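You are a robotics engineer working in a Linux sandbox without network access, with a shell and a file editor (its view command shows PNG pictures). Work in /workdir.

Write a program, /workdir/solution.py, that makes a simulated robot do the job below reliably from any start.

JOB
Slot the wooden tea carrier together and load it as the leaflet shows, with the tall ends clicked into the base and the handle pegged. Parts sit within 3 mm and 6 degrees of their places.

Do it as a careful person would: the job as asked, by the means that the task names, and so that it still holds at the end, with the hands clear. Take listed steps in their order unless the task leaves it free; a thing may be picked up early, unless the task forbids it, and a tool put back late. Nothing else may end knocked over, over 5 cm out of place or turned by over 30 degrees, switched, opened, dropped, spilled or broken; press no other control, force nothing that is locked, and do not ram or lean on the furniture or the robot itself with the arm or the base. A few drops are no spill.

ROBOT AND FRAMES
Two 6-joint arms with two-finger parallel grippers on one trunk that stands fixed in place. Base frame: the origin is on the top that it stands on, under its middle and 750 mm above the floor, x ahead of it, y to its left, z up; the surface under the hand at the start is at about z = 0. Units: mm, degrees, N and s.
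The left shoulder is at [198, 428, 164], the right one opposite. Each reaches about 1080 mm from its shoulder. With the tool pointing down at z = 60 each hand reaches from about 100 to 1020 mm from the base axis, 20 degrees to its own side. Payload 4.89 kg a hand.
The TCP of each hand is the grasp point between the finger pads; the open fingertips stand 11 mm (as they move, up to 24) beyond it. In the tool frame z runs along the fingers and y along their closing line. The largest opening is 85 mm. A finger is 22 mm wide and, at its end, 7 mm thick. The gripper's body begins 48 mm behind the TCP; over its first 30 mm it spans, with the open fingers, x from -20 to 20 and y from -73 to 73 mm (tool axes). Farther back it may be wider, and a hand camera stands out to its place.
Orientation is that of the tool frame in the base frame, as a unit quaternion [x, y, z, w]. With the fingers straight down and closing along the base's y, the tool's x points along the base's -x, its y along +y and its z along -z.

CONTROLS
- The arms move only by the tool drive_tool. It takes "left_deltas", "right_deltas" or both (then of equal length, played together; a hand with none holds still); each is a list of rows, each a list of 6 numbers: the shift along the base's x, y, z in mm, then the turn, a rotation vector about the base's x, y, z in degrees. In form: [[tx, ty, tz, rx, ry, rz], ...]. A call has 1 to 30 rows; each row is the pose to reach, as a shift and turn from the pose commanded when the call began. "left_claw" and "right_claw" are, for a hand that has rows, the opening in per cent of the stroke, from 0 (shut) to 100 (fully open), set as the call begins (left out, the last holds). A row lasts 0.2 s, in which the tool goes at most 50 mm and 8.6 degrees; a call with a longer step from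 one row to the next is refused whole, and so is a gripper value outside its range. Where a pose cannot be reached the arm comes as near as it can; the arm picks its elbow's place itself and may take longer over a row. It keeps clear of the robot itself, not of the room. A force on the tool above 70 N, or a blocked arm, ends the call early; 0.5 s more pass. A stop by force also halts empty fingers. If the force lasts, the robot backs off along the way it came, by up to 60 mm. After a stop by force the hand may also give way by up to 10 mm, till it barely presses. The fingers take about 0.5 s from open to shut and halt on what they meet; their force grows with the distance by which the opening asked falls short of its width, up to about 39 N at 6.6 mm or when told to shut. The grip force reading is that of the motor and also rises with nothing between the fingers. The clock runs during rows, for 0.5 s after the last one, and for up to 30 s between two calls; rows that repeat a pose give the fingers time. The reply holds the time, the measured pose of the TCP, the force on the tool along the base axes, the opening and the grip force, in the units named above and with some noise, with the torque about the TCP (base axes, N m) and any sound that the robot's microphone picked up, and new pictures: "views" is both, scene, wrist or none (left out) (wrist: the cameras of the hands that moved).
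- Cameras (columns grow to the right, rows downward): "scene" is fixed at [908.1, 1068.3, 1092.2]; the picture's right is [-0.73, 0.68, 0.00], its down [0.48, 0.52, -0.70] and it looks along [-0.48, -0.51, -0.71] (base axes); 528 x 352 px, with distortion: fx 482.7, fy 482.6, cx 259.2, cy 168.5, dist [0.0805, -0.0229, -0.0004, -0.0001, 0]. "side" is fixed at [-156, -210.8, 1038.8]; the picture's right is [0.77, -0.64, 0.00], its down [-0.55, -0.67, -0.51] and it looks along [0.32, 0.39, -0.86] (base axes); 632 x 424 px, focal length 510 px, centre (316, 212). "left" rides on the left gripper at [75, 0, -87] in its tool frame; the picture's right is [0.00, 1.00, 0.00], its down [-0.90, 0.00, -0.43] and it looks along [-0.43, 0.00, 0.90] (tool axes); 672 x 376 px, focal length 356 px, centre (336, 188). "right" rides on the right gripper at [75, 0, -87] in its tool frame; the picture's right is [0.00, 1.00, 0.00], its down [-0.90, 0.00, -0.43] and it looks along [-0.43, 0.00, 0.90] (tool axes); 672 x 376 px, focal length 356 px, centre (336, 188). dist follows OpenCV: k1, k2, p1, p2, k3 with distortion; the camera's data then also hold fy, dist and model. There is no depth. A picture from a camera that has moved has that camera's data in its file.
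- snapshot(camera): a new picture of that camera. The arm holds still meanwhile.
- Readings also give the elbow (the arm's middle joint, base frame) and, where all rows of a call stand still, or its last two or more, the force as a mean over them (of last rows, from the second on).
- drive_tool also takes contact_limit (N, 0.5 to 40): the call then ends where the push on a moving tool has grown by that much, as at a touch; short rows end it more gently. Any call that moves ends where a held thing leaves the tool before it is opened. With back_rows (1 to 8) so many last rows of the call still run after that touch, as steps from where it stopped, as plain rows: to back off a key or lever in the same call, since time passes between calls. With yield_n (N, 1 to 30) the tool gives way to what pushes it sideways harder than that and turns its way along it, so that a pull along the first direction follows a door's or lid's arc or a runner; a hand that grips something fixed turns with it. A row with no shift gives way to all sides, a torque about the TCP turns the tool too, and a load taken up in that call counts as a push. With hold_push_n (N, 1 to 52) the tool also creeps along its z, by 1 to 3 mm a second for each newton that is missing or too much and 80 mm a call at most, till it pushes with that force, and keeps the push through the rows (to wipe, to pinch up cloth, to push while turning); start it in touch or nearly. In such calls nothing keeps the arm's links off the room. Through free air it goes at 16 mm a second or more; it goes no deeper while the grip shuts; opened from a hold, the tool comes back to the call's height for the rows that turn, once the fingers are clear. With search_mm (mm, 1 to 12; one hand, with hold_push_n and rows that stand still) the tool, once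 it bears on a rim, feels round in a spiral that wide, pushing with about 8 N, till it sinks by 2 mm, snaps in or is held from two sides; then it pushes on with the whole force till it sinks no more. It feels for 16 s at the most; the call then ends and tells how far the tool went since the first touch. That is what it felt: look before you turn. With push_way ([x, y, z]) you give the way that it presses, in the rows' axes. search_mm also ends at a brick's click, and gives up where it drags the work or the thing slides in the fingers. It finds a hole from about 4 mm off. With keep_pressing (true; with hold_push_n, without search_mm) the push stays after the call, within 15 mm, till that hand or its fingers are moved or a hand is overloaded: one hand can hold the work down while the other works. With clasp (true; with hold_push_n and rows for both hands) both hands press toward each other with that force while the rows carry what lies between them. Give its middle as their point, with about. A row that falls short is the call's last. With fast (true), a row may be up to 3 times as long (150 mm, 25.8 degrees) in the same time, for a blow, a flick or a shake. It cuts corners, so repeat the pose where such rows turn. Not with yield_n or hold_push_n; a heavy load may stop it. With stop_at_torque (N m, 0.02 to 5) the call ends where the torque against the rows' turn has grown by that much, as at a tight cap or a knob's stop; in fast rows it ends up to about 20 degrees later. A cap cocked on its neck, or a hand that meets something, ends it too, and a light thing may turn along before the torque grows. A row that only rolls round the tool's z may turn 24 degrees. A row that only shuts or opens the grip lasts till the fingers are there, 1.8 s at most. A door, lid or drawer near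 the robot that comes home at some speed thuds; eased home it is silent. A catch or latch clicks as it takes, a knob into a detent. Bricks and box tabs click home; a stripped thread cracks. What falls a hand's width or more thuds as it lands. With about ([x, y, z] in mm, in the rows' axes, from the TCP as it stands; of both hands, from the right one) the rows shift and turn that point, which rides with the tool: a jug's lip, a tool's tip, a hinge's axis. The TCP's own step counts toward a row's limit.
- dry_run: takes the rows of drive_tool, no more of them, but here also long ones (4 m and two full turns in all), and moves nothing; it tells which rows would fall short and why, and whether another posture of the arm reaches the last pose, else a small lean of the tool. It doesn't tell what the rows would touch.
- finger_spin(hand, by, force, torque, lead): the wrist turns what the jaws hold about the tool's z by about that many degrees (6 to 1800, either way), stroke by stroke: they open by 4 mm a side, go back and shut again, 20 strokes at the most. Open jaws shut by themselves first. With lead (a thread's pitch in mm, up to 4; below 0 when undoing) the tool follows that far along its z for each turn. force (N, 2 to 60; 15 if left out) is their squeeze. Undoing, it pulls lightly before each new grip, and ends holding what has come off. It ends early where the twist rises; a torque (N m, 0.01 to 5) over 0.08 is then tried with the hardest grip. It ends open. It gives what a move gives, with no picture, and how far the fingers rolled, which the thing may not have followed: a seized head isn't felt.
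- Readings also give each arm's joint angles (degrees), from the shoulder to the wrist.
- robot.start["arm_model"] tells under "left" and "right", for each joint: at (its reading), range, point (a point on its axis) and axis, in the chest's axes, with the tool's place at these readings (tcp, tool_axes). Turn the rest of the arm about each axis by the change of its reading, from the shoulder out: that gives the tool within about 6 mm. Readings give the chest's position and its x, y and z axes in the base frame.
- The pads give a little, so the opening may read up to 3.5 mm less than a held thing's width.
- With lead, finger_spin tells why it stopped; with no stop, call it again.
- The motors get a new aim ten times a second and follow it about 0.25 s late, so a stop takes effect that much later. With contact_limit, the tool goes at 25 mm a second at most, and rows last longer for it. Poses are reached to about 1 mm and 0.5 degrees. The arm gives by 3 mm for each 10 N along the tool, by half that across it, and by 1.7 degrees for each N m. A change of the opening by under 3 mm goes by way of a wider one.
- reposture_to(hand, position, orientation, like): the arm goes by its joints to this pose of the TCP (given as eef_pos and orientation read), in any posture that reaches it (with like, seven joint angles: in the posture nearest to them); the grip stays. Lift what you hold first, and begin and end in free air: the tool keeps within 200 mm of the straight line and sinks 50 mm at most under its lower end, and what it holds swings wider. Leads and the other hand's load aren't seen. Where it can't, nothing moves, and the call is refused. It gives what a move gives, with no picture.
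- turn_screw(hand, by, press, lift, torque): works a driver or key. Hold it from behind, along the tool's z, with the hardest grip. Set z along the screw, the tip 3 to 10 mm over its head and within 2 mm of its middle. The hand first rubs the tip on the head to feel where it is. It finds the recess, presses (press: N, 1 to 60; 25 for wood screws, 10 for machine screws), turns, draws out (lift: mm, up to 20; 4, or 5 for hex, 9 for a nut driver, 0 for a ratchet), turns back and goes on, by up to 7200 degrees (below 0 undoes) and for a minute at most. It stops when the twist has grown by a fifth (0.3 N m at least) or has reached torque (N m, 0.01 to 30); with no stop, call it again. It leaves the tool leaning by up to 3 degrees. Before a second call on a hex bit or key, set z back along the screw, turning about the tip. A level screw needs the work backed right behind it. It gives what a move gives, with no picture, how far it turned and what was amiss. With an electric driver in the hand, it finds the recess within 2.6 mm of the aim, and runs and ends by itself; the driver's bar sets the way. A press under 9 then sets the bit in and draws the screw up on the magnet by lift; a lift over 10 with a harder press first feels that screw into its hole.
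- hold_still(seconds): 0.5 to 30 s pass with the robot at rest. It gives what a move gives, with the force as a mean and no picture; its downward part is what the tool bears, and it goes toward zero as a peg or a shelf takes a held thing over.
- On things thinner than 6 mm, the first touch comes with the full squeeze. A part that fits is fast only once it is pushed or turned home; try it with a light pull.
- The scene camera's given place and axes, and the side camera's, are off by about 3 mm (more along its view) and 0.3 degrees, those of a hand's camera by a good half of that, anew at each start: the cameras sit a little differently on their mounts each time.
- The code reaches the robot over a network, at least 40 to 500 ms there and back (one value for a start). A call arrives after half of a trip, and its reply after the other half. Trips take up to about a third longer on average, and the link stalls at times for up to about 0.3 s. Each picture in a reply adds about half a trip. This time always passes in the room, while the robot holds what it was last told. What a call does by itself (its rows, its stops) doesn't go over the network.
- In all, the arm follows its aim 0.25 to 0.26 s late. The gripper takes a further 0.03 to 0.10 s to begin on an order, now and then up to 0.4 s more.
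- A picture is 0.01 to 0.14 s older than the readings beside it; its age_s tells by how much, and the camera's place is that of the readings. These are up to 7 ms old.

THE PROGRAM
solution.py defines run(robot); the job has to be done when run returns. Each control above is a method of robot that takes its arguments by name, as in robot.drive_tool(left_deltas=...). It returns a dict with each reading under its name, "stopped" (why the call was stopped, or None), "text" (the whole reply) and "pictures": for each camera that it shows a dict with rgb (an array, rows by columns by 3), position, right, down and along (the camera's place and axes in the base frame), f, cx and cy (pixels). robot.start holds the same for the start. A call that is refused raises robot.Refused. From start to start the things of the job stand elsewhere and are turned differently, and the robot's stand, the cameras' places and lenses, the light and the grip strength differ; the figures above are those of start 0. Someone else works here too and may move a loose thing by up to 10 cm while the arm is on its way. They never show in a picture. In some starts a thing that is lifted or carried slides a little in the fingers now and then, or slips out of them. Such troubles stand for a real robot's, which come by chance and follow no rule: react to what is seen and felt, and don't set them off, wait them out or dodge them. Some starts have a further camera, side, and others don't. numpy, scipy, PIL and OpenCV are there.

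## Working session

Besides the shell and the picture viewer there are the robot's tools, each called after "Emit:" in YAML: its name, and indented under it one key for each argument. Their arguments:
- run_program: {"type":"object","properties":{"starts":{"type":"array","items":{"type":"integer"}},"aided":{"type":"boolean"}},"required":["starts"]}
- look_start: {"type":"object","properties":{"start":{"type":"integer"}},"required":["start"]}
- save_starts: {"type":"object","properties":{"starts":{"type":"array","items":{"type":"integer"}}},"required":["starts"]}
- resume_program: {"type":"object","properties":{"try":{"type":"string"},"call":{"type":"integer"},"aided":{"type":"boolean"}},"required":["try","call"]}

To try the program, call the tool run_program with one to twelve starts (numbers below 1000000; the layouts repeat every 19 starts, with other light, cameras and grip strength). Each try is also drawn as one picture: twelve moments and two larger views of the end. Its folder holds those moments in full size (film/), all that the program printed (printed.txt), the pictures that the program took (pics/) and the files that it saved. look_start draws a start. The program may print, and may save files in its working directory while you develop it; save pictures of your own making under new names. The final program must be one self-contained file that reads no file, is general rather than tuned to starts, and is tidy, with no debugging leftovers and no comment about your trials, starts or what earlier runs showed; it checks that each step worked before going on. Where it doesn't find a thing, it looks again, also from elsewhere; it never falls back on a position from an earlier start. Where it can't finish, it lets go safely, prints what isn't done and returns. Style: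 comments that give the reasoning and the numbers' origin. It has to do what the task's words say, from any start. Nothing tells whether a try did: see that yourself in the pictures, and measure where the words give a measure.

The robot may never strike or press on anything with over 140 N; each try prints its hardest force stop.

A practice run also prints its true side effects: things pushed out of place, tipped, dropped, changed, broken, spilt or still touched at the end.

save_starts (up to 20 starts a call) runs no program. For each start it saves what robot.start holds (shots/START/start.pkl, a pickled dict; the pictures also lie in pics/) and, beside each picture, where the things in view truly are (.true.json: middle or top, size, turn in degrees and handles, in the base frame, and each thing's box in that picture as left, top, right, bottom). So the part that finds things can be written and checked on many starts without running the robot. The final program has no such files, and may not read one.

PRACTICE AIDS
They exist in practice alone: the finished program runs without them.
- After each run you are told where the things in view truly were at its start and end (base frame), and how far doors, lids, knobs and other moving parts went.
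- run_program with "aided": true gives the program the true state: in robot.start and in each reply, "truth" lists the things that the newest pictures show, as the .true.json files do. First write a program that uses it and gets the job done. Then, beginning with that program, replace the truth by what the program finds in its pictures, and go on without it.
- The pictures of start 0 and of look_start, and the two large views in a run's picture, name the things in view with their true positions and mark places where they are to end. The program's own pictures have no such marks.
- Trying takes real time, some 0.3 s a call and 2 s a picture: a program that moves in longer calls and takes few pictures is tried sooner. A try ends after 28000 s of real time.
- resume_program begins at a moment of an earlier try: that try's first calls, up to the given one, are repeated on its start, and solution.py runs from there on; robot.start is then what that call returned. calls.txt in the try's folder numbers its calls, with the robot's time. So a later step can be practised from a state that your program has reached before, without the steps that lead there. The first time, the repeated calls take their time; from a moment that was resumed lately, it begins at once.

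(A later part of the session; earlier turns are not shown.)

```bash
cd /workdir; cat src/f_eyes.py
```

```text
# ---------------------------------------------------------------------------------------------
# Looking about
# ---------------------------------------------------------------------------------------------

CAMERA_TILT = 25.5  # of a hand camera's view against the fingers
SURVEY_HEIGHT = 520.0  # 1.5 mm a pixel, so that a peg's head is 10 pixels wide
UPRIGHT = 8.0  # the tilt up to which a thing may in truth stand straight


class Eyes:
    """Takes the cameras where they can see, and keeps the things' poses up to date."""

    def __init__(self, rig):
        self.rig, self.robot = rig, rig.robot
        self.spots = np.array([(x, y, 30.0) for x in range(-90, 671, 40) for y in range(-590, 811, 40)])

    def look(self, arm):
        picture = self.rig.listen(self.robot.snapshot(camera=arm.name))["pictures"][arm.name]
        arm.tool = moved(camera_pose(picture) @ inv(arm.lens), arm.level * Z)  # the newest reading
        if arm.held:
            arm.held.pose = arm.tool @ arm.grip
        return View(arm, self.rig.other(arm), picture)

    def vantages(self, arm, points, distances, downs, heading, subject, runs):
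        """Yields (cost, arm, tool pose) from which the arm's camera sees the points, the best first.

        The camera stands at one of the distances, looks down at one of the angles, and as nearly
        along one of the headings as it can. `runs` are what the other arm has to do meanwhile.
        """
        rig, other, middle = self.rig, self.rig.other(arm), points.mean(0)
        tools, costs = [], []
        for yaw, (i, down), (j, distance) in itertools.product(
                range(0, 360, 15), enumerate(downs), enumerate(distances)):
            # The fingers hang into the picture, so the subject goes 8 degrees below its middle.
            tool = tool_at(0, 0, 0, yaw, 98 - down - CAMERA_TILT)
            eye = middle - distance * pose(yaw=yaw, pitch=down)[:3, 0]
            tools.append(moved(tool, eye - (tool @ arm.lens)[:3, 3]))
            askew = min((abs(wrap(yaw - wanted)) for wanted in heading), default=0)
            costs.append(6 * i + 4 * j + (askew * np.cos(np.radians(down)) / 10) ** 2)
        angles = arm.solve(tools)
        costs = np.array(costs) + 0.04 * norm(angles - arm.q) + (60 if arm.held else 0)
        picture = self.robot.start["pictures"][arm.name]
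        things = [thing for thing in rig.things if thing not in subject]
        partner = None if other.held else rig.post(other)  # an empty arm can be sent away
        clear, found = runs and rig.clear_of(other, runs), []
        for k in np.argsort(costs)[:np.isfinite(costs).sum()]:
            while found and found[0][0] <= costs[k]:
                cost, best = heapq.heappop(found)
                yield cost, arm, tools[best]
            if rig.slack(arm, angles[k], partner=partner)[0] < 3:
                continue
            sight = Sight(arm, other, tools[k], angles[k], picture)
            if not other.held:
                sight.hands.pop()
            hidden = 1 - sight.sees(points, things).mean()
            if hidden < 0.7 and (not runs or clear(angles[k])):
                heapq.heappush(found, (costs[k] + 100 * hidden, k))
        yield from ((cost, arm, tools[k]) for cost, k in sorted(found))

    def view_of(self, arms, points, distances, downs, heading=(), subject=(), runs=()):
        """A picture of the points by whichever of the arms sees them best, in a list that is
        empty if none can."""
        options = [self.vantages(arm, points, distances, downs, heading, subject, runs) for arm in arms]
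        for _, arm, tool in itertools.islice(heapq.merge(*options, key=lambda option: option[0]), 6):
            try:
                self.rig.travel(arm, tool, alone=bool(self.rig.other(arm).held))
            except NoWay:
                continue
            return [self.look(arm)]
        return []

    def next_survey_view(self, earlier, region=TABLE):
        """Takes the picture that adds the most to the earlier ones of a region of the table."""
        rig, options = self.rig, []
        low, high = np.transpose(region)
        spots = self.spots[np.all((self.spots[:, :2] > low) & (self.spots[:, :2] < high), 1)]
        wanted = np.ones(len(spots))
        for view in earlier:
            near = np.minimum(600 / norm(spots - view.camera[:3, 3]), 1) ** 4
            wanted *= 1 - 0.7 * near * view.sees(spots, KEEP_OUT)
        # A shoulder that turns outward sweeps low over the table, where the tall ends may stand.
        wary = not any(thing.shape is TALL_END for thing in rig.things)
        for arm in rig.arms:
            tools = []
            for x, y, yaw, down in itertools.product(range(50, 501, 150), range(-550, 751, 130),
                                                     range(0, 360, 30), (90, 70)):
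                tool = tool_at(0, 0, 0, yaw, 98 - down - CAMERA_TILT)
                tools.append(moved(tool, (x, y, SURVEY_HEIGHT) - (tool @ arm.lens)[:3, 3]))
            angles = arm.solve(tools)
            picture = self.robot.start["pictures"][arm.name]
            sight = Sight(arm, rig.other(arm), arm.tool, arm.q, picture)
            for tool, q in zip(tools, angles):
                if q[0] > (-45 if wary else -120):
                    sight.mount = tool @ arm.lens
                    worth = wanted * np.minimum(600 / norm(spots - sight.mount[:3, 3]), 1) ** 4
                    worth *= sight.inside(sight.project(spots), 15) / (1 + norm(q - arm.q) / 1000)
                    worth *= min([1] + [0.2 + norm(view.mount[:3, 3] - sight.mount[:3, 3]) / 300
                                        for view in earlier])
                    options.append((worth.sum(), worth, arm, tool, q))
        options.sort(key=lambda option: -option[0])
        tried = []
        for most, worth, arm, tool, q in options[:400]:
            if tried and 0.8 * most < max(option[0] for option in tried):
                break
            if rig.slack(arm, q)[0] > 0:
                sight = Sight(arm, rig.other(arm), tool, q, self.robot.start["pictures"][arm.name])
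                tried.append((worth[sight.sees(spots, KEEP_OUT)].sum(), arm, tool))
        for alone, (_, arm, tool) in itertools.product((True, False), sorted(tried, key=lambda option: -option[0])[:8]):
            try:
                rig.travel(arm, tool, alone=alone)
            except NoWay:
                continue
            return self.look(arm)
        raise Trouble("no hand can get a further view of the table")

    def calibrate(self, base):
        """Measures how each camera sits on its mount, and each arm's height error.

        The base is the gauge: it must come out the same from above and from two sides, and flat
        on the table.
        """
        rig = self.rig
        corners = apply(base.pose, [(x, y, BASE_TOP) for x in (-134, 0, 134) for y in (-98, 0, 98)])
        for arm in rig.arms:
            toward = np.degrees(np.arctan2(*(base.middle - arm.hub)[1::-1]))
            views = []
            for downs, turn in (((85, 75), 0), ((52, 62, 72), -65), ((52, 62, 72), 65)):
                views += self.view_of([arm], corners, (320, 370, 430), downs, [toward + turn], [base])
            if not views:
                raise Trouble(f"the {arm.name} hand can get no view of the base")
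            body = Body([base], [5, 5, 3, 0.3, 0.3, 2])
            scan(views[:1], body, rig.things, [9, 9, 0, 0, 0, 3])
            fit(views, [body], rig.things, [Mount(views)], (4, 2, 1, 0.5, 0.5))
            if support(views, [base], rig.things) < PRESENT:
                raise Trouble("the base is not where it was seen")
            arm.eye, arm.level = views[0].correction, -base.pose[2, 3]
            arm.tool, arm.aim = moved(arm.tool, arm.level * Z), moved(arm.aim, arm.level * Z)
            base.pose = pose(*base.pose[:2, 3], 0, yaw_of(base.pose))

    def survey(self):
        """Finds all that is on the table, large things first so that they mask the small."""
        rig = self.rig
        for arm in rig.arms:
            rig.line(arm, moved(arm.tool, (420 - arm.tool[2, 3]) * Z))
        rig.things = [Thing(Shape("leaflet's side", [block(400, 800, -700, 900, 0, 280)]), HERE)]
        views, leaflet = [], None
        while len(views) < 7 or leaflet is None:
            if len(views) == 14:
                raise Trouble("the leaflet is nowhere to be seen")
            views.append(self.next_survey_view(views))
            leaflet = find_leaflet(views) if len(views) >= 7 else None
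        rig.things = [leaflet]
        for kit in KITS[:2]:
            self.find(kit, views)
        self.calibrate(rig.things[1])
        for view in views:
            view.mount, view.correction = moved(view.mount, view.arm.level * Z), view.arm.eye
        for kit in KITS[2:]:
            bar = [thing for thing in rig.things if thing.shape is BAR]
            self.find(kit, views, around([bar[0].middle], 150) if kit.shape is BAR_RACK else TABLE)
        centre = [thing for thing in rig.things if thing.shape is CENTRE]
        scan(views, Body(centre), rig.things, [20, 0, 0, 0, 0, 0], 0.7)  # its slot is 40 mm too long

    def find(self, kit, views, region=TABLE, tries=8):
        """Adds the things of a kit that are not yet known. Doubtful ones get a closer look, and
        while one is missing the region is viewed from further places."""
        rig, doubted = self.rig, []
        for _ in range(tries):
            for score, group in sightings(views, KEEP_OUT + rig.things, kit, region) if views else ():
                if score < DOUBTFUL or overlaps(group[0], rig.things + doubted):
                    continue
                if score > SURE or self.closer_look(group):
                    rig.things += group
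                    if sum(thing.shape is kit.shape for thing in rig.things) >= kit.number:
                        return group
                else:
                    doubted.append(group[0])
            views.append(self.next_survey_view(views, region))
        raise Trouble(f"a {kit.shape.name} is nowhere to be seen")

    def find_again(self, group, near, hints):
        """Finds things that were moved or dropped: in the region `near`, else anywhere. The hints
        are poses in which a dropped thing would be partly hidden."""
        first, views = group[0], []
        with self.rig.imagining(without=group):
            for region, count in ((near, 3), (near, 2), (TABLE, 5), (TABLE, 4)):
                for _ in range(count):
                    with self.rig.imagining(besides=[] if first.fallen else group):
                        views.append(self.next_survey_view(views, region))
                    if self.find_standing(group, views, region):
                        return
                if len(group) == 1 and self.find_fallen(first, views, region, hints):
                    return
        raise Trouble(f"the {first.name} is nowhere to be seen")

    def find_standing(self, group, views, region):
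        first = group[0]
        kit = next((kit for kit in KITS if kit.shape is first.shape), None)
        if kit is None or first.fallen and first.shape is not PEG:  # a peg is best told by its colour
            return False
        if len(group) > 1:
            kit = Kit([(thing.shape, inv(first.pose) @ thing.pose) for thing in group], kit.heights, 360)
        for score, found in sightings(views, KEEP_OUT + self.rig.things, kit, region)[:1]:
            if score > SURE or score > DOUBTFUL and self.closer_look(found):
                for thing, twin in zip(group, found):
                    thing.pose, thing.fallen = twin.pose, twin.fallen
                return True
        return False

    def find_fallen(self, thing, views, region, hints):
        """Looks for a thing that may lie any way up, and makes sure of it from three sides. Its
        slope and height show best in views across its length."""
        rig, things, believed, close = self.rig, KEEP_OUT + self.rig.things, thing.pose, []
        if fit_fallen(views, thing, things, region, hints, rig.random) > DOUBTFUL:
            length = yaw_of(thing.pose @ pose(pitch=90 * thing.shape.round))
            with rig.imagining(besides=[thing]):
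                for turn, downs in ((90, (50, 60, 70)), (270, (60, 50, 70)), (35, (45, 55, 70))):
                    close += self.close_view([thing], downs, [length + turn])
            views += close
        if not close or fit_fallen(close if len(close) > 2 else views, thing, things, around([thing.middle], 40),
                                   [thing.pose, *hints], rig.random) < PRESENT:
            thing.pose = believed
            return False
        thing.pose = canonical(thing.shape, thing.pose)
        thing.fallen = tilt_of(thing.pose) > UPRIGHT or thing.pose[2, 3] > 4
        if not thing.fallen:
            thing.pose = pose(*thing.pose[:2, 3], 0, yaw_of(thing.pose))
        return True

    def close_view(self, group, downs, heading=()):
        """A list with a picture of the things' tops by whichever hand sees them best."""
        corners = [apply(thing.pose, thing.shape.box) for thing in group]
        points = np.vstack([some[np.argsort(-some[:, 2])[:4]] for some in corners])
        distances = (240, 300, 400) if group[0].shape is PEG else (300, 350, 420) if group[0].shape.round else (400, 460)
        return self.view_of(self.rig.arms, points, distances, downs, heading, group)

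    def closer_look(self, group):
        with self.rig.imagining(besides=group):
            views = self.close_view(group, (70, 85, 55))
        return bool(views) and self.confirm(group, views)

    def locate(self, arm, group):
        """Fits things to a picture from where the hand is, else to one from a better place.
        Returns whether the hands have stayed where they were."""
        if self.confirm(group, [self.look(arm)]):
            return True
        if not self.closer_look(group):
            raise Missing(group)
        return False

    def confirm(self, group, views, reach=9.0):
        """Fits things that stand on the table as one, near where they are believed to be.
        Returns whether they are there; if not, the belief stays."""
        things, before = self.rig.things, [thing.pose for thing in group]
        first = group[0]
        swing = 3 if not first.shape.round else 12 if tilt_of(first.pose) > 20 else 180 * (first.shape is CREAMER)
        if (fit_on_table(views, group, things, reach, swing) > PRESENT
                and right_colour(views, first, things)):
            return True
        for thing, old in zip(group, before):
            thing.pose = old
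        return False
```

```bash
cd /workdir; cat src/e_find.py
```

```text
# ---------------------------------------------------------------------------------------------
# Finding things anywhere on the table
# ---------------------------------------------------------------------------------------------

TABLE = (-100.0, 740.0), (-640.0, 920.0)  # x and y of the part that is searched
# Edges agree by 0.5 to 0.9 where a thing is, by 0.3 if it is far and dim, and by 0.45 at the
# most where another thing mimics it from afar.
DOUBTFUL, PRESENT, SURE = 0.25, 0.38, 0.55

# Colours as ranges of log(red / blue) and log(red / green), wide enough for the cameras' casts.
TINTS = {CUP: ((-0.2, 0.6), (-0.2, 0.2)), CREAMER: ((-0.25, 0.9), (-0.2, 0.4)),
         POT: ((-2, -0.15), (-1, 0)), LID: ((-2, -0.3), (-1, -0.1)),
         PEG: ((0.3, 1.6), (0.1, 0.7)), RAIL: ((0.3, 2), (0.42, 2)), TALL_END: ((0.4, 2), (0.2, 0.9)),
         **dict.fromkeys((CROSS, CENTRE, BAR), ((0.12, 1.1), (-0.02, 0.4)))}


def tinted(shape, colours):
    """Which of the colours a thing may have."""
    levels = np.log(colours + 14.0)
    tints, (low, high) = levels[..., :1] - levels[..., [2, 1]], np.transpose(TINTS[shape])
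    return np.all((tints > low) & (tints < high), -1)


def ring_points(radius, z):
    return [(radius * np.cos(a), radius * np.sin(a), z) for a in np.arange(12) * np.pi / 6]


SKINS = {CUP: ring_points(26, 68), CREAMER: ring_points(21, 74), POT: ring_points(25, 58),
         LID: ring_points(18, 8), PEG: ring_points(2, 40), RAIL: beads((-100, 0, 41), (100, 0, 41), 20)}


def right_colour(views, thing, things):
    """Whether a thing has its colour in most of the views that show it."""
    if thing.shape not in SKINS:
        return True
    points, right = apply(thing.pose, SKINS[thing.shape]), []
    for view in views:
        seen = view.sees(points, [other for other in things if other is not thing])
        columns, rows = np.round(view.project(points[seen])).astype(int).T
        right += list(tinted(thing.shape, view.rgb[rows, columns]))
    return len(right) > 0 and np.mean(right) > 0.4


class Chart:
    """The views redrawn on the table's grid as if all in them lay at one height. What truly
    lies at that height falls on the same cells in all of them."""

    def __init__(self, views, things, height, region, cell=2.0):
        self.cell = cell
        self.xs, self.ys = (np.arange(low, high, cell) for low, high in region)
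        points = np.stack(np.meshgrid(self.xs, self.ys, [height]), -1)[:, :, 0]
        self.edges = np.zeros(points.shape[:2], np.complex64)
        self.count = np.zeros(points.shape[:2], np.float32)
        self.warmth = np.zeros(points.shape[:2], np.float32)  # red above blue, as of bare wood
        for view in views:
            coarse = points[2::5, 2::5]
            seen = view.sees(coarse.reshape(-1, 3), things).reshape(coarse.shape[:2])
            seen = cv2.resize(seen.astype(np.float32), points.shape[1::-1]) > 0.7
            if seen.any():
                box = ndimage.find_objects(seen.astype(int))[0]
                rgb = cv2.remap(view.rgb, view.project(points[box]).astype(np.float32), None,
                                cv2.INTER_LINEAR, borderMode=cv2.BORDER_REPLICATE)
                self.edges[box] += seen[box] * (edge_field(rgb) @ (1, 1j))
                self.warmth[box] += seen[box] * (rgb[..., 0].astype(float) - rgb[..., 2])
                self.count[box] += seen[box]

    def agreement(self, points, tangents):
        """For a pattern of edges put down at each cell: the summed agreement, and the count."""
        cells = np.round(points[:, :2] / self.cell).astype(int)
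        reach = np.abs(cells).max()
        kernel = np.zeros((2 * reach + 1, 2 * reach + 1), np.complex64)
        kernel[cells[:, 1] + reach, cells[:, 0] + reach] = -(tangents[:, :2] @ (1, 1j)) ** 2

        def spread(values, weights):
            return cv2.filter2D(np.ascontiguousarray(values), -1, np.ascontiguousarray(weights),
                                borderType=cv2.BORDER_CONSTANT)

        return np.array([spread(self.edges.real, kernel.real) + spread(self.edges.imag, kernel.imag),
                         spread(self.count, np.abs(kernel))])

    def peaks(self, scores, least, yaws=0):
        """Poses on the table where the scores are highest for 12 mm around, the best first."""
        tops = (scores == ndimage.maximum_filter(scores, int(24 / self.cell))) & (scores > least)
        rows, columns = np.argwhere(tops)[np.argsort(-scores[tops])[:80]].T
        yaws = np.broadcast_to(yaws, scores.shape)[rows, columns]
        return [pose(x, y, 0, yaw) for x, y, yaw in zip(self.xs[columns], self.ys[rows], yaws)]


class Kit:
    """Things that stand together, as (shape, pose in the first one's frame); the heights of
    their clearest edges, and the turn after which they look the same."""

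    def __init__(self, members, heights, period=0, number=1):
        self.members, self.heights, self.period, self.number = members, heights, period, number
        self.shape = members[0][0]

    def at(self, frame):
        group = [Thing(shape, frame @ offset) for shape, offset in self.members]
        for thing in group:
            thing.group, thing.fallen = group, tilt_of(frame) > 45
        return group

    def pattern(self, height):
        """Points and tangents of the level top edges at one height, but for those of filled slots."""
        group, rows = self.at(HERE), []
        for thing in group:
            s = thing.shape.samples
            points = apply(thing.pose, s[:, :3])
            free = gaps_to([other for other in group if other is not thing], np.insert(points, 3, 0, 1)[:, None]) > 3
            top = (np.maximum(s[:, 8], s[:, 11]) > 0.9) & (np.abs(points[:, 2] - height) < 1.5)
            rows.append(np.c_[points, s[:, 3:6] @ thing.pose[:3, :3].T][free & top])
        return np.hsplit(np.vstack(rows), 2)


HERE = np.eye(4)
KITS = [Kit([(BASE, HERE)], [18], 180),
        Kit([(END_RACK, HERE)] + [(TALL_END if abs(y) > 20 else CROSS, pose(0, y, RACK_FLOOR))
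                                  for y in END_SLOTS], [18, 57], 180),
        Kit([(RAIL_RACK, HERE)] + [(CENTRE if y < 0 else RAIL, pose(0, y, RACK_FLOOR))
                                   for y in RAIL_SLOTS], [18, 47], 360),
        Kit([(BAR, pose(z=BAR_REST))], [38], 180), Kit([(BAR_RACK, HERE)], [24], 180),
        Kit([(CUP, HERE)], [68], number=4), Kit([(POT, HERE)], [58]), Kit([(LID, HERE)], [10, 26]),
        Kit([(CREAMER, HERE)], [74]), Kit([(PEG, HERE)], [], number=2)]
LYING = pose(z=7, pitch=90) @ pose(z=-36)  # a peg on its side, about the middle of its head


def edge_guesses(views, things, kit, region):
    """A list, in a list, of the poses at which a kit's top edges agree best with the charts."""
    layers = [(Chart(views, things, height, region, 3.5 if kit.period else 2.0), *kit.pattern(height))
              for height in kit.heights]
    chart = layers[0][0]
    best, best_yaw = np.full(chart.count.shape, -1.0), np.zeros(chart.count.shape)
    for yaw in np.arange(0, min(kit.period, 180) or 1, 3.0):
        turn = pose(yaw=yaw)
        total, count = sum(layer.agreement(apply(turn, points), apply(turn, tangents))
                           for layer, points, tangents in layers)
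        scores = total / (count + 0.5 * sum(len(points) for _, points, _ in layers))
        best_yaw[scores > best] = yaw
        best = np.maximum(best, scores)
    return [chart.peaks(best, 0.1, best_yaw)]


def peg_guesses(views, things, region):
    """Lists of poses of a standing and of a lying peg, where a spot of its head's size is warmer
    than its surroundings. It is too small to be told by its edges alone."""
    guesses = []
    for height, posture in ((40, HERE), (7, LYING)):
        chart = Chart(views, things, height, region)
        spot, around = (cv2.GaussianBlur(chart.warmth, (0, 0), width / chart.cell)
                        / (cv2.GaussianBlur(chart.count, (0, 0), width / chart.cell) + 0.2) for width in (4, 14))
        guesses.append([at @ posture for at in chart.peaks((spot - around) * (chart.count > 0), 6)])
    return guesses


def overlaps(thing, others):
    """Whether a thing would stand inside one of the others."""
    low, high = thing.shape.low, thing.shape.high
    core = [(low + high) / 2 + (high - low) * np.array(share) for share in itertools.product(
        (-0.3, 0, 0.3), (-0.3, 0, 0.3), (-0.4, 0, 0.3))]
    return gaps_to(others, np.c_[apply(thing.pose, core), np.ones(len(core))][None])[0] < 0


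def fit_on_table(views, group, things, reach, swing):
    """Fits things that stand or lie on the table as one, within `reach` mm and `swing` degrees
    of their poses, and returns how well their edges then agree."""
    first = group[0]
    frame = pose(*(apply(first.pose, (0, 0, 36)) if first.shape is PEG else first.middle)[:2])
    body = Body(group, [4, 4, 0, 0, 0, swing and 10], frame)
    scan(views, body, things, [reach, reach, 0, 0, 0, swing])
    fit(views, [body], things)
    return support(views, group, things)


def sightings(views, things, kit, region=TABLE):
    """(agreement, things) for the places among the known things where a kit seems to stand,
    the likeliest first."""
    found = []
    for guesses in edge_guesses(views, things, kit, region) if kit.heights else peg_guesses(views, things, region):
        free = (guess for guess in guesses if not overlaps(kit.at(guess)[0], things))
        for guess in itertools.islice(free, kit.number + (1 if kit.period else 3)):
            swing = 180 if kit.shape is CREAMER or tilt_of(guess) > 45 else 3 if kit.period else 0
            for turn in (0, 180) if kit.period == 360 else (0,):
                group = kit.at(guess @ pose(yaw=turn))
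                score = fit_on_table(views, group, things, 5, swing)
                if all(right_colour(views, thing, things + group) for thing in group):
                    found.append((score, group))
    return sorted(found, key=lambda sighting: -sighting[0])


def find_leaflet(views):
    """The leaflet, as the place of a white border with something darker outside; or None."""
    def border(inset):
        up = np.array([0.5, 0, 0.866])
        corners = [up * v + Y * u for u, v in ((inset - 210, 300), (inset - 210, inset),
                                               (210 - inset, inset), (210 - inset, 300))]
        return np.vstack([np.linspace(start, end, 11) for start, end in zip(corners, corners[1:])])

    frames = pose(520, 140) @ grid_of([140, 600, 0, 0, 0, 12], [8, 12, 1, 1, 1, 3])
    total = np.zeros((2, len(frames)))
    for view in views:
        white = view.rgb.min(2) / np.float32(255)
        for part in np.array_split(np.arange(len(frames)), 8):
            inner, outer = (view.project(border(inset) @ frames[part, :3, :3].transpose(0, 2, 1)
                                         + frames[part, None, :3, 3]).astype(np.float32) for inset in (10, -10))
            seen = view.inside(inner) & view.inside(outer)
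            step = cv2.remap(white, inner, None, cv2.INTER_LINEAR) - cv2.remap(white, outer, None, cv2.INTER_LINEAR)
            total[:, part] += np.sum(step * seen, 1), np.sum(seen, 1)
    leaflet = Thing(LEAFLET, frames[np.argmax(total[0] / (total[1] + 20))])
    return leaflet if fit_on_table(views, [leaflet], [], 14, 3) > PRESENT else None


def find_in_hand(views, body, things):
    """Puts a held thing, whose body has the tool's frame, where it shows best. Between the pads
    it can only slide and turn in their plane; a small slide is likelier than a large one."""
    start, swing, tried = body.frame, body.spread[4], []
    for ranges, pixels in (([8, 0, 8, 0, 1.5 * swing, 0], 2.5), ([24, 0, 18, 0, 12 * swing, 0], 4.5)):
        body.place(start)
        scan(views, body, things, ranges, pixels)
        scan(views, body, things, [2, 0, 2, 0, swing / 2, 0], 1.2)
        tried.append((support(views, body.members, things) - 0.1 * len(tried), body.frame))
        if tried[0][0] > SURE:
            break
    body.place(max(tried, key=lambda option: option[0])[1])
    body.prior = body.frame


# ---------------------------------------------------------------------------------------------
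# Finding a thing that has fallen, and may lie any way up on anything
# ---------------------------------------------------------------------------------------------

def out_of_place(view, things):
    """For each pixel, from 0 to 1, how unlike it is to the known thing that should show there.
    Darker does not count, for that is mostly shadow."""
    behind = np.zeros(view.size[::-1], np.int32)
    solids = [(apply(thing.pose, solid.corners), number)
              for number, thing in enumerate(things, 1) for solid in thing.shape.solids]
    for corners, number in sorted(solids, key=lambda solid: solid[0][:, 2].max()):
        if apply(inv(view.camera), corners)[:, 2].min() > 5:
            cv2.fillConvexPoly(behind, cv2.convexHull(np.round(view.project(corners)).astype(np.int32)), number)
    red, green, blue = np.log(cv2.GaussianBlur(view.rgb, (0, 0), 0.7) + 14.0).transpose(2, 0, 1)
    colours, odds = np.dstack([red - green, green - blue, red]), np.zeros(behind.shape)
    for number in np.unique(behind):
        off = colours[behind == number] - np.median(colours[behind == number], 0)
        usual = np.maximum(3.7 * np.median(np.abs(off), 0), (0.07, 0.09, 0.45))  # 2.5 deviations
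        odds[behind == number] = np.sum((np.maximum(off, (-9, -9, 0)) / usual) ** 2, 1) ** 2
    return odds / (1 + odds)


def clues_in(view, shape, things):
    """A copy of a view for a search. Its field keeps the edges that the known things do not
    account for, and gains a third layer for what is out of place and has the sought colour."""
    solid = [thing for thing in things if thing.shape.round or thing.shape in (LEAFLET, MAST)]
    pixels = np.stack(np.meshgrid(*(np.arange(1.5, size, 4) for size in view.size)), -1)
    rays = apply(view.camera, np.insert((pixels - view.centre) / view.f, 2, 1, 2) * 1500).reshape(-1, 3)
    free = in_sight(view.camera[:3, 3], rays, [*view.hands, *solid], view.links).reshape(pixels.shape[:2])
    free = cv2.resize(ndimage.minimum_filter(free, 2).astype(np.uint8), view.size)
    coloured = tinted(shape, cv2.GaussianBlur(view.rgb, (0, 0), 0.7))
    strange = free * coloured * out_of_place(view, things)
    for thing in (thing for thing in things if thing not in solid and len(thing.shape.samples)):
        for pixel in view.project(edges_in(view, [thing], things)[0]):
            cv2.circle(free, np.round(pixel).astype(int), 3, 0, -1)
    edges = view.field * free[..., None]
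    edges -= cv2.GaussianBlur(edges, (0, 0), 25) * free[..., None]  # the wood's grain
    edges *= np.where(ndimage.maximum_filter(coloured, 5), 1, 0.3)[..., None]
    view = copy.copy(view)
    view.field = np.dstack([edges, strange]).astype(np.float32)
    return view


class Search:
    """Guesses at the pose of a thing's middle. Each climbs to its own best, while the views are
    blurred less and less and the worse guesses drop out."""

    ROUNDS = (1200, 6), (500, 4), (200, 2.5), (60, 1.3)  # guesses kept, and blur in mm

    def __init__(self, views, shape, things, region, random):
        self.shape, self.region, self.random = shape, region, random
        clues, middle = [clues_in(view, shape, things) for view in views], np.r_[np.mean(region, 1), 0]
        self.views = {blur: [view.blurred(blur * view.f / norm(view.camera[:3, 3] - middle)) for view in clues]
                      for _, blur in self.ROUNDS}
        edges = shape.samples
        if shape.round:
            edges = np.vstack([np.hstack(shape.edges_seen_from(300 * (X + up * Z))[:2]) for up in (-1, 1)])
        self.edges = random.permutation(np.c_[edges[:, :3] - shape.middle, edges[:, 3:]])
        inner = random.uniform(shape.low, shape.high, (2000, 3))
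        self.inner = inner[shape.distance(inner) < -2] - shape.middle

    def scores(self, poses, blur=ROUNDS[-1][1]):
        """The agreement of the edges, with a bonus for covering what is out of place."""
        edges, total, cover = self.edges[:int(400 / blur)], np.zeros((2, len(poses))), 0
        inner = self.inner[:int(100 / blur)] @ poses[:, :3, :3].transpose(0, 2, 1) + poses[:, None, :3, 3]
        for view in self.views[blur]:
            eye = np.einsum("nij,ni->nj", poses[:, :3, :3], view.camera[:3, 3] - poses[:, :3, 3])
            if self.shape.round:  # its contour is that for an eye on its x, so it is spun toward the eye
                spins = twist(np.degrees(np.arctan2(eye[:, 1:2], eye[:, :1])) * np.eye(6)[5])
                total += agreement(view, edges[:, :3], edges[:, 3:6], poses @ spins)
            else:
                facing = [eye @ normals.T > np.sum(normals * edges[:, :3], 1)
                          for normals in (edges[:, 6:9], edges[:, 9:12])]
                total += agreement(view, edges[:, :3], edges[:, 3:6], poses, np.logical_or(*facing))
            cover += cv2.remap(view.field, view.project(inner).astype(np.float32), None, cv2.INTER_NEAREST)[..., 2]
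        return (total[0] / (total[1] + len(edges)) + min(0.4, 0.8 / blur) * cover.mean(1) / len(self.views[blur])
                + 0.01 * np.minimum(inner[..., 2].min(1), 0))

    def strewn(self, count):
        """Poses in which the thing may have come to rest. Half of them are flat on one side, and
        most have their lowest point on the table, or on the base or a rack."""
        shape, random = self.shape, self.random
        flat = Rotation.from_rotvec(random.uniform(-np.pi, np.pi, (count // 2, 1)) * Z)
        flat *= Rotation.create_group("O")[random.integers(24, size=count // 2)]
        turns = Rotation.concatenate([flat, Rotation.random(count // 2, random)])
        lowest = (turns.as_matrix()[:, 2] @ (shape.corners - shape.middle).T).min(1)
        return twist(np.c_[random.uniform(*np.transpose(self.region), (count, 2)),
                           random.choice([0, 0, 0, 18, 18, 35, 55, 70], count) - lowest, turns.as_rotvec(degrees=True)])

    def steps(self, count, size):
        """Changes of a few of the six numbers, from a third of the size to 12 times as much. The
        turns are about the thing's corners and edges, so that one edge can stay where it fits."""
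        half, random = (self.shape.high - self.shape.low) / 2, self.random
        strides = np.r_[1, 1, 1, np.degrees(1 / np.sqrt(half @ half - half ** 2))]  # 1 mm at its ends
        steps = twist(random.normal(0, size, (count, 6)) * strides * (random.random((count, 6)) < 0.4)
                      * 10 ** random.uniform(-0.5, 1.1, (count, 1)))
        pivots = half * random.integers(-1, 2, (count, 3))
        steps[:, :3, 3] += pivots - np.einsum("nij,nj->ni", steps[:, :3, :3], pivots)
        return steps

    def best(self, count):
        """So many of the best poses that differ from each other."""
        def top(poses, keep, blur):
            return poses[np.argsort(-self.scores(poses, blur))[:keep]]

        batches = 4 + int(np.prod(np.ptp(self.region, 1)) / 100 ** 2)
        poses = np.vstack([top(self.strewn(30000), 200, self.ROUNDS[0][1]) for _ in range(batches)])
        for keep, blur in self.ROUNDS:
            poses = top(poses, keep, blur)
            for _ in range(12):
                tries = poses[:, None] @ self.steps(16 * len(poses), blur).reshape(-1, 16, 4, 4)
                tries[:, 0] = poses
                scores = self.scores(tries.reshape(-1, 4, 4), blur).reshape(-1, 16)
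                poses = tries[np.arange(len(poses)), scores.argmax(1)]
        found = []
        for at in top(poses, *self.ROUNDS[-1]):
            if all(norm(at[:3, 3] - T[:3, 3]) > 8 or abs(at[:3, 2] @ T[:3, 2]) < 0.97 for T in found):
                found.append(at)
        return found[:count]


def unrest(thing, things):
    """How far a thing is from being at rest: in the air, sunk into something, or with its middle
    beside all that bears it. Upright, it may stand in a slot that the solids leave filled."""
    gaps = gaps_to([GROUND, *things], thing.balls[:, None])
    borne = cv2.convexHull(thing.balls[gaps < max(gaps.min(), 0) + 6, :2].astype(np.float32))
    sunk = 0 if tilt_of(thing.pose) < 6 and thing.pose[2, 3] > -2 else -gaps.min()
    return max(gaps.min() - 2, sunk - 3, 0) + max(-cv2.pointPolygonTest(borne, thing.middle[:2], True) - 4, 0)


def squared(shape, frame):
    """A pose of a thing's middle, turned about its top till the nearest of its axes is upright."""
    up = frame[2, :3]
    axis = np.sign(up) * (np.abs(up) == np.abs(up).max())
    if shape.round and not axis[2]:
        axis = unit(up * (1, 1, 0))
    top = axis * (shape.high - shape.middle)
    turn = unit(np.cross(axis, up)) * np.degrees(np.arccos(min(axis @ up, 1)))
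    return frame @ pose(*top) @ twist(np.r_[0, 0, 0, turn]) @ pose(*-top)


def fit_fallen(views, thing, things, region, hints, random):
    """Puts a thing where it shows best, in a region or near one of the poses that are hinted at.
    Returns how well its edges then agree."""
    shape, results = thing.shape, []
    search = Search(views, shape, things, region, random)
    # It looks much the same turned over; and a hidden foot lets an upright board seem to lean.
    frames = [at @ pose(roll=roll) for at in search.best(6) for roll in (0, 90 if shape is BAR else 180)]
    starts = [(frame, False) for frame in frames] + [(squared(shape, frame), True) for frame in frames]
    for frame, square in starts + [(at @ pose(*shape.middle), tilt_of(at) < 1) for at in hints]:
        thing.pose = frame @ pose(*-shape.middle)
        swings = np.array([5, 5, 5 * (shape is CREAMER or not shape.round)])
        if square and not shape.round:
            swings = np.where(np.abs(frame[2, :3]) > 0.9, 5, 0.3)
        body = Body([thing], [4, 4, 4, *swings], frame)
        if square or shape is CREAMER:
            scan(views, body, things, [3, 3, 3, 0, 0, 0] if shape.round else [14, 3, 3, 0, 0, 0])
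        if shape is CREAMER:
            scan(views, body, things, [0, 0, 0, 0, 0, 180])
        fit(views, [body], things)
        if right_colour(views, thing, things):
            agreed, likely = support(views, [thing], things), np.abs(body.frame[2, :3]).max() > 0.998
            merit = agreed + search.scores(body.frame[None])[0] + 0.1 * likely - 0.015 * min(unrest(thing, things), 15)
            results.append((merit, agreed, thing.pose))
    _, agreed, thing.pose = max(results, key=lambda result: result[0], default=(0, 0, thing.pose))
    return agreed


def canonical(shape, at):
    """Of the poses that look like `at`, the one that the grips are made for: the bar with its
    top up, and a round thing with its y level."""
    if shape is BAR and at[2, 2] < 0:
        return at @ pose(z=14, roll=180)
    if shape.round and shape is not CREAMER:
        return at @ pose(yaw=np.degrees(np.arctan2(at[2, 1], at[2, 0])))
    return at
```

```bash
cd /workdir; cat /tmp/kall.txt; cat dev/kall.sh; cat dev/b2.py | head -60; sed -n 300,428p src/a_geometry.py
```

```text
#!/bin/bash
# kinematic job on the given layouts, two at a time
cd /workdir; printf '%s\n' "$@" | OMP_NUM_THREADS=1 xargs -P2 -I{} sh -c 'timeout ${TMO:-200} python3 dev/k1.py {} 2>&1 | tail -3 | sed "s/ (T\[[^]]*\])//g" | cut -c1-900 || true'
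"b2.py [patch.py] [filter]: runs fit_fallen on the recorded cases whose region holds the thing"
exec(open('/workdir/dev/off.py').read())
import multiprocessing as mp
cv2.setNumThreads(1)
for a in sys.argv[1:]:
    if a.endswith('.py'): exec(open(a).read())
FILT=[a for a in sys.argv[1:] if not a.endswith('.py')]
def one(c):
    run,name,kind,centre,tilt,nv=c
    thing,things,views,region=undump(run,name)
    inside=all(lo-5<x<hi+5 for x,(lo,hi) in zip(centre,region))
    if not inside and 'out' not in FILT: return None
    t0=time.process_time(); s=fit_fallen(views,thing,things,region,[],np.random.default_rng(1))
    e=thing.middle-centre; t=tilt_of(thing.pose); dt=min(abs(t-tilt),abs(180-t-tilt) if kind in('handle bar',) or 45<tilt<135 else 999)
    return run[1:3]+':'+run.split('start')[1]+name, kind.split()[-1][:4], inside, norm(e)<4.5 and dt<9, s, time.process_time()-t0, e, t, tilt
cases=[c for c in load('/workdir/dev/cases.pkl') if c[5]<=6 and not(c[0]=='032_start58' and c[2]=='peg') and not(c[0]=='032_start64' and 186<int(c[1][1:])<300)]
F=[f for f in FILT if f!='out']
if F: cases=[c for c in cases if any(re.search(f,c[0][1:3]+':'+c[0].split('start')[1]+c[1]+' '+c[2]) for f in F)]
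with mp.Pool(2) as p: R=[r for r in p.map(one,cases,1) if r]
for r in R:
    if not r[3] or F: print(r[0],r[1],'OK' if r[3] else 'BAD' if r[2] else 'out',f'{r[4]:.2f}',r[6].round(),f'tilt {r[7]:.0f}/{r[8]:.0f}')
print('ok',sum(r[3] for r in R if r[2]),'of',sum(r[2] for r in R),'cpu',round(np.mean([r[5] for r in R]),1),'scores of ok',np.percentile([r[4] for r in R if r[3]] or [0],[0,10,50]))
    return board(name, outline, [mirrored([(half, 0), (half, height)])])


def tall_end():
    neck = [(25, 100), (22.5, 125), (19.5, 131), (13, 134)]
    outline = mirrored([(90, 0), (90, 52)] + notched(52, -21, [RAIL_NOTCH]) + [(55, 52)] + neck)
    pieces = [mirrored([(90, 0), (90, 52)]), mirrored([(55, 52), (25, 100)]), mirrored(neck)]
    return board("tall end", outline, pieces, [mirrored([(10, WINDOW - 8), (10, WINDOW + 8)])])


def grooved_base():
    def top_edges(x, half_x, half_y, hole):
        outline = [(x + a * half_x, b * half_y) for a, b in ((-1, -1), (1, -1), (1, 1), (-1, 1))]
        edges = outline_edges(outline, 2, 0, BASE_TOP, hole)
        return [edge for edge in edges if min(edge[0][2], edge[1][2]) > 0]

    edges = top_edges(0, 134, 98, False)
    for x in (-END_GROOVE, -CROSS_GROOVE, CROSS_GROOVE, END_GROOVE):
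        edges += top_edges(x, 4.5, 90.6, True)
    rim = [(x, y, 10) for x, y in ((-125, -89), (125, -89), (125, 89), (-125, 89), (-125, -89))]
    return Shape("base", [block(-134, 134, -98, 98, 0, BASE_TOP)], balls_along(rim, 9.5, 12), edges)


def handle_bar():
    outline = mirrored([(146, -9), (149, -6), (149, 6), (146, 9)])
    edges = outline_edges(outline, 2, 0, 14)
    edges = [edge for edge in edges if max(abs(edge[0][0]), abs(edge[1][0])) < 149]
    for end in (-1, 1):  # the tips are chamfered by 3 mm all round
        edges += [((149 * end, -6, z), (149 * end, 6, z), end * X, up * Z)
                  for z, up in ((11, 1), (3, -1))]
        edges += [((149 * end, 6 * side, 3), (149 * end, 6 * side, 11), end * X, side * Y)
                  for side in (-1, 1)]
    return Shape("handle bar", [block(-146, 146, -9, 9, 0, 14)],
                 balls_along([(-141, 0, 7), (141, 0, 7)], 9, 12), edges,
                 rings=[(x, 4.4, 14, -1, 1) for x in (-PEG_HOLE, PEG_HOLE)])


def rack(name, half_x, half_y, height, slots=(), half_slot=0):
    """A block with 10 mm slots along x; only the edges of its top show."""
    edges = outline_edges(mirrored([(half_x, -half_y), (half_x, half_y)]), 2, 0, height)
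    for y in slots:
        edges += outline_edges(mirrored([(half_slot, y - 5), (half_slot, y + 5)]), 2, 0, height, hole=True)
    return Shape(name, [block(-half_x, half_x, -half_y, half_y, 0, height)],
                 edges=[edge for edge in edges if edge[3][2] > 0])


def leaflet():
    """420 x 300 mm, leaning back at 60 degrees over a foot 200 deep; origin under its lower edge."""
    corners = [(0, -210, 2), (0, 210, 2), (150, 210, 262), (150, -210, 262)]
    face = np.array([-0.866, 0, 0.5])
    edges = [(corners[i - 1], corners[i], face, face) for i in range(4)]
    return Shape("leaflet", [Solid([(0, 0), (200, 0), (152, 262), (149, 262)], 1, -210, 210)],
                 edges=edges, pitch=8)


def turned(name, steps, rings, walls, edges=()):
    """A round thing; steps are (radius, z0, z1) of the drums that make it up."""
    balls = []
    for radius, z0, z1 in steps:
        small = min(radius, 6.0, (z1 - z0) / 2)
        count = 1 if small == radius else int(np.ceil(radius / 2))
        for a in np.linspace(0, 2 * np.pi, count, False):
            foot = (radius - small) * np.array([np.cos(a), np.sin(a), 0])
            balls += balls_along([foot + (z0 + small) * Z, foot + (z1 - small) * Z], small, 16)
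    return Shape(name, [drum(*step) for step in steps], balls, edges,
                 [(0, *ring) for ring in rings], walls)


def creamer():
    """A belly under a flared rim, which is drawn out toward +x for the spout."""
    edges = []
    for side in (-1, 1):  # the rim shows as a bright line with two edges
        rim = [(28 + side, -2.5), (28 + side, 2.5)] + [
            (21.6 + 1.2 * side) * np.array([np.cos(a), np.sin(a)]) for a in np.radians(np.linspace(44, 316, 15))]
        edges += [edge for edge in outline_edges(rim, 2, 0, 74, hole=side < 0) if edge[3][2] > 0]
    return turned("creamer", [(26.5, 0, 42), (22.5, 42, 74)], [(26.2, 0.5, 1, -1)],
                  [(26.5, 3, 26.5, 25), (26, 31, 21, 53)], edges)


BASE, TALL_END, BAR, LEAFLET = grooved_base(), tall_end(), handle_bar(), leaflet()
CROSS = plain_board("cross board", 90, 52, top=(-RAIL_NOTCH, 0, RAIL_NOTCH))
CENTRE = plain_board("centre board", 108, 42, bottom=(-CROSS_GROOVE, CROSS_GROOVE))
RAIL = plain_board("side rail", 128, 42,
                   bottom=(-END_GROOVE, -CROSS_GROOVE, CROSS_GROOVE, END_GROOVE))
END_RACK = rack("end rack", 99, 77, 18, END_SLOTS, 92.5)
RAIL_RACK = rack("rail rack", 135, 57, 18, RAIL_SLOTS, 130.5)
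BAR_RACK = rack("bar rack", 110, 36, BAR_REST)
PEG = turned("peg", [(3.7, 0, PEG_SHAFT), (7.5, PEG_SHAFT, 50)],
             [(6.8, 49, 1, 1), (7.3, PEG_SHAFT + 0.5, 1, -1), (2.2, 0, 1, -1)],
             [(7.5, 25, 7.5, 46), (3.7, 5, 3.7, 20)])
CUP = turned("cup", [(22, 0, 20), (25.5, 20, 40), (27.5, 40, 68)],
             [(27.5, 68, 1, 1), (24.3, 68, -1, 1)], [(22.5, 4, 27.3, 40), (27.5, 44, 27.5, 65)])
POT = turned("sugar pot", [(27, 0, 58)],
             [(27, 58, 1, 1), (23.5, 58, -1, 1), (26.5, 1.5, 1, -1)], [(27, 5, 27, 55)])
CREAMER = creamer()
LID = turned("lid", [(27, 0, 10), (7.5, 10, 27)],
             [(26.8, 10, 1, 1), (27, 7, 1, -1), (7.3, 26, 1, 1)], [(7.5, 15, 7.5, 24)])

BOARDS, CROCKERY = (TALL_END, CROSS, CENTRE, RAIL), (CUP, POT, CREAMER, LID)

# The camera mast between the arms: foot, bracket and pole.
MAST = Shape("mast", [drum(56, 0, 75), block(-120, 80, -34, 34, 70, 112),
                      Solid([(-21, 100), (15, 100), (-210, 1050), (-246, 1050)], 1, -18, 18)])


class Thing:
    """Something on the table, in a hand or in the carrier, and where it is believed to be."""

    def __init__(self, shape, at):
        self.shape, self.pose = shape, at
        self.name = shape.name
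        self.group = [self]  # the things that it stands in or with, itself included
        self.fallen = False  # whether it may lie any way up, and on anything

    @property
    def middle(self):
        return apply(self.pose, self.shape.middle)

    @property
    def balls(self):
        return np.c_[apply(self.pose, self.shape.balls[:, :3]), self.shape.balls[:, 3]]

    def leave(self):
        self.group.remove(self)
        self.group = [self]

    def join(self, host):
        self.group = host.group
        self.group.append(self)
```

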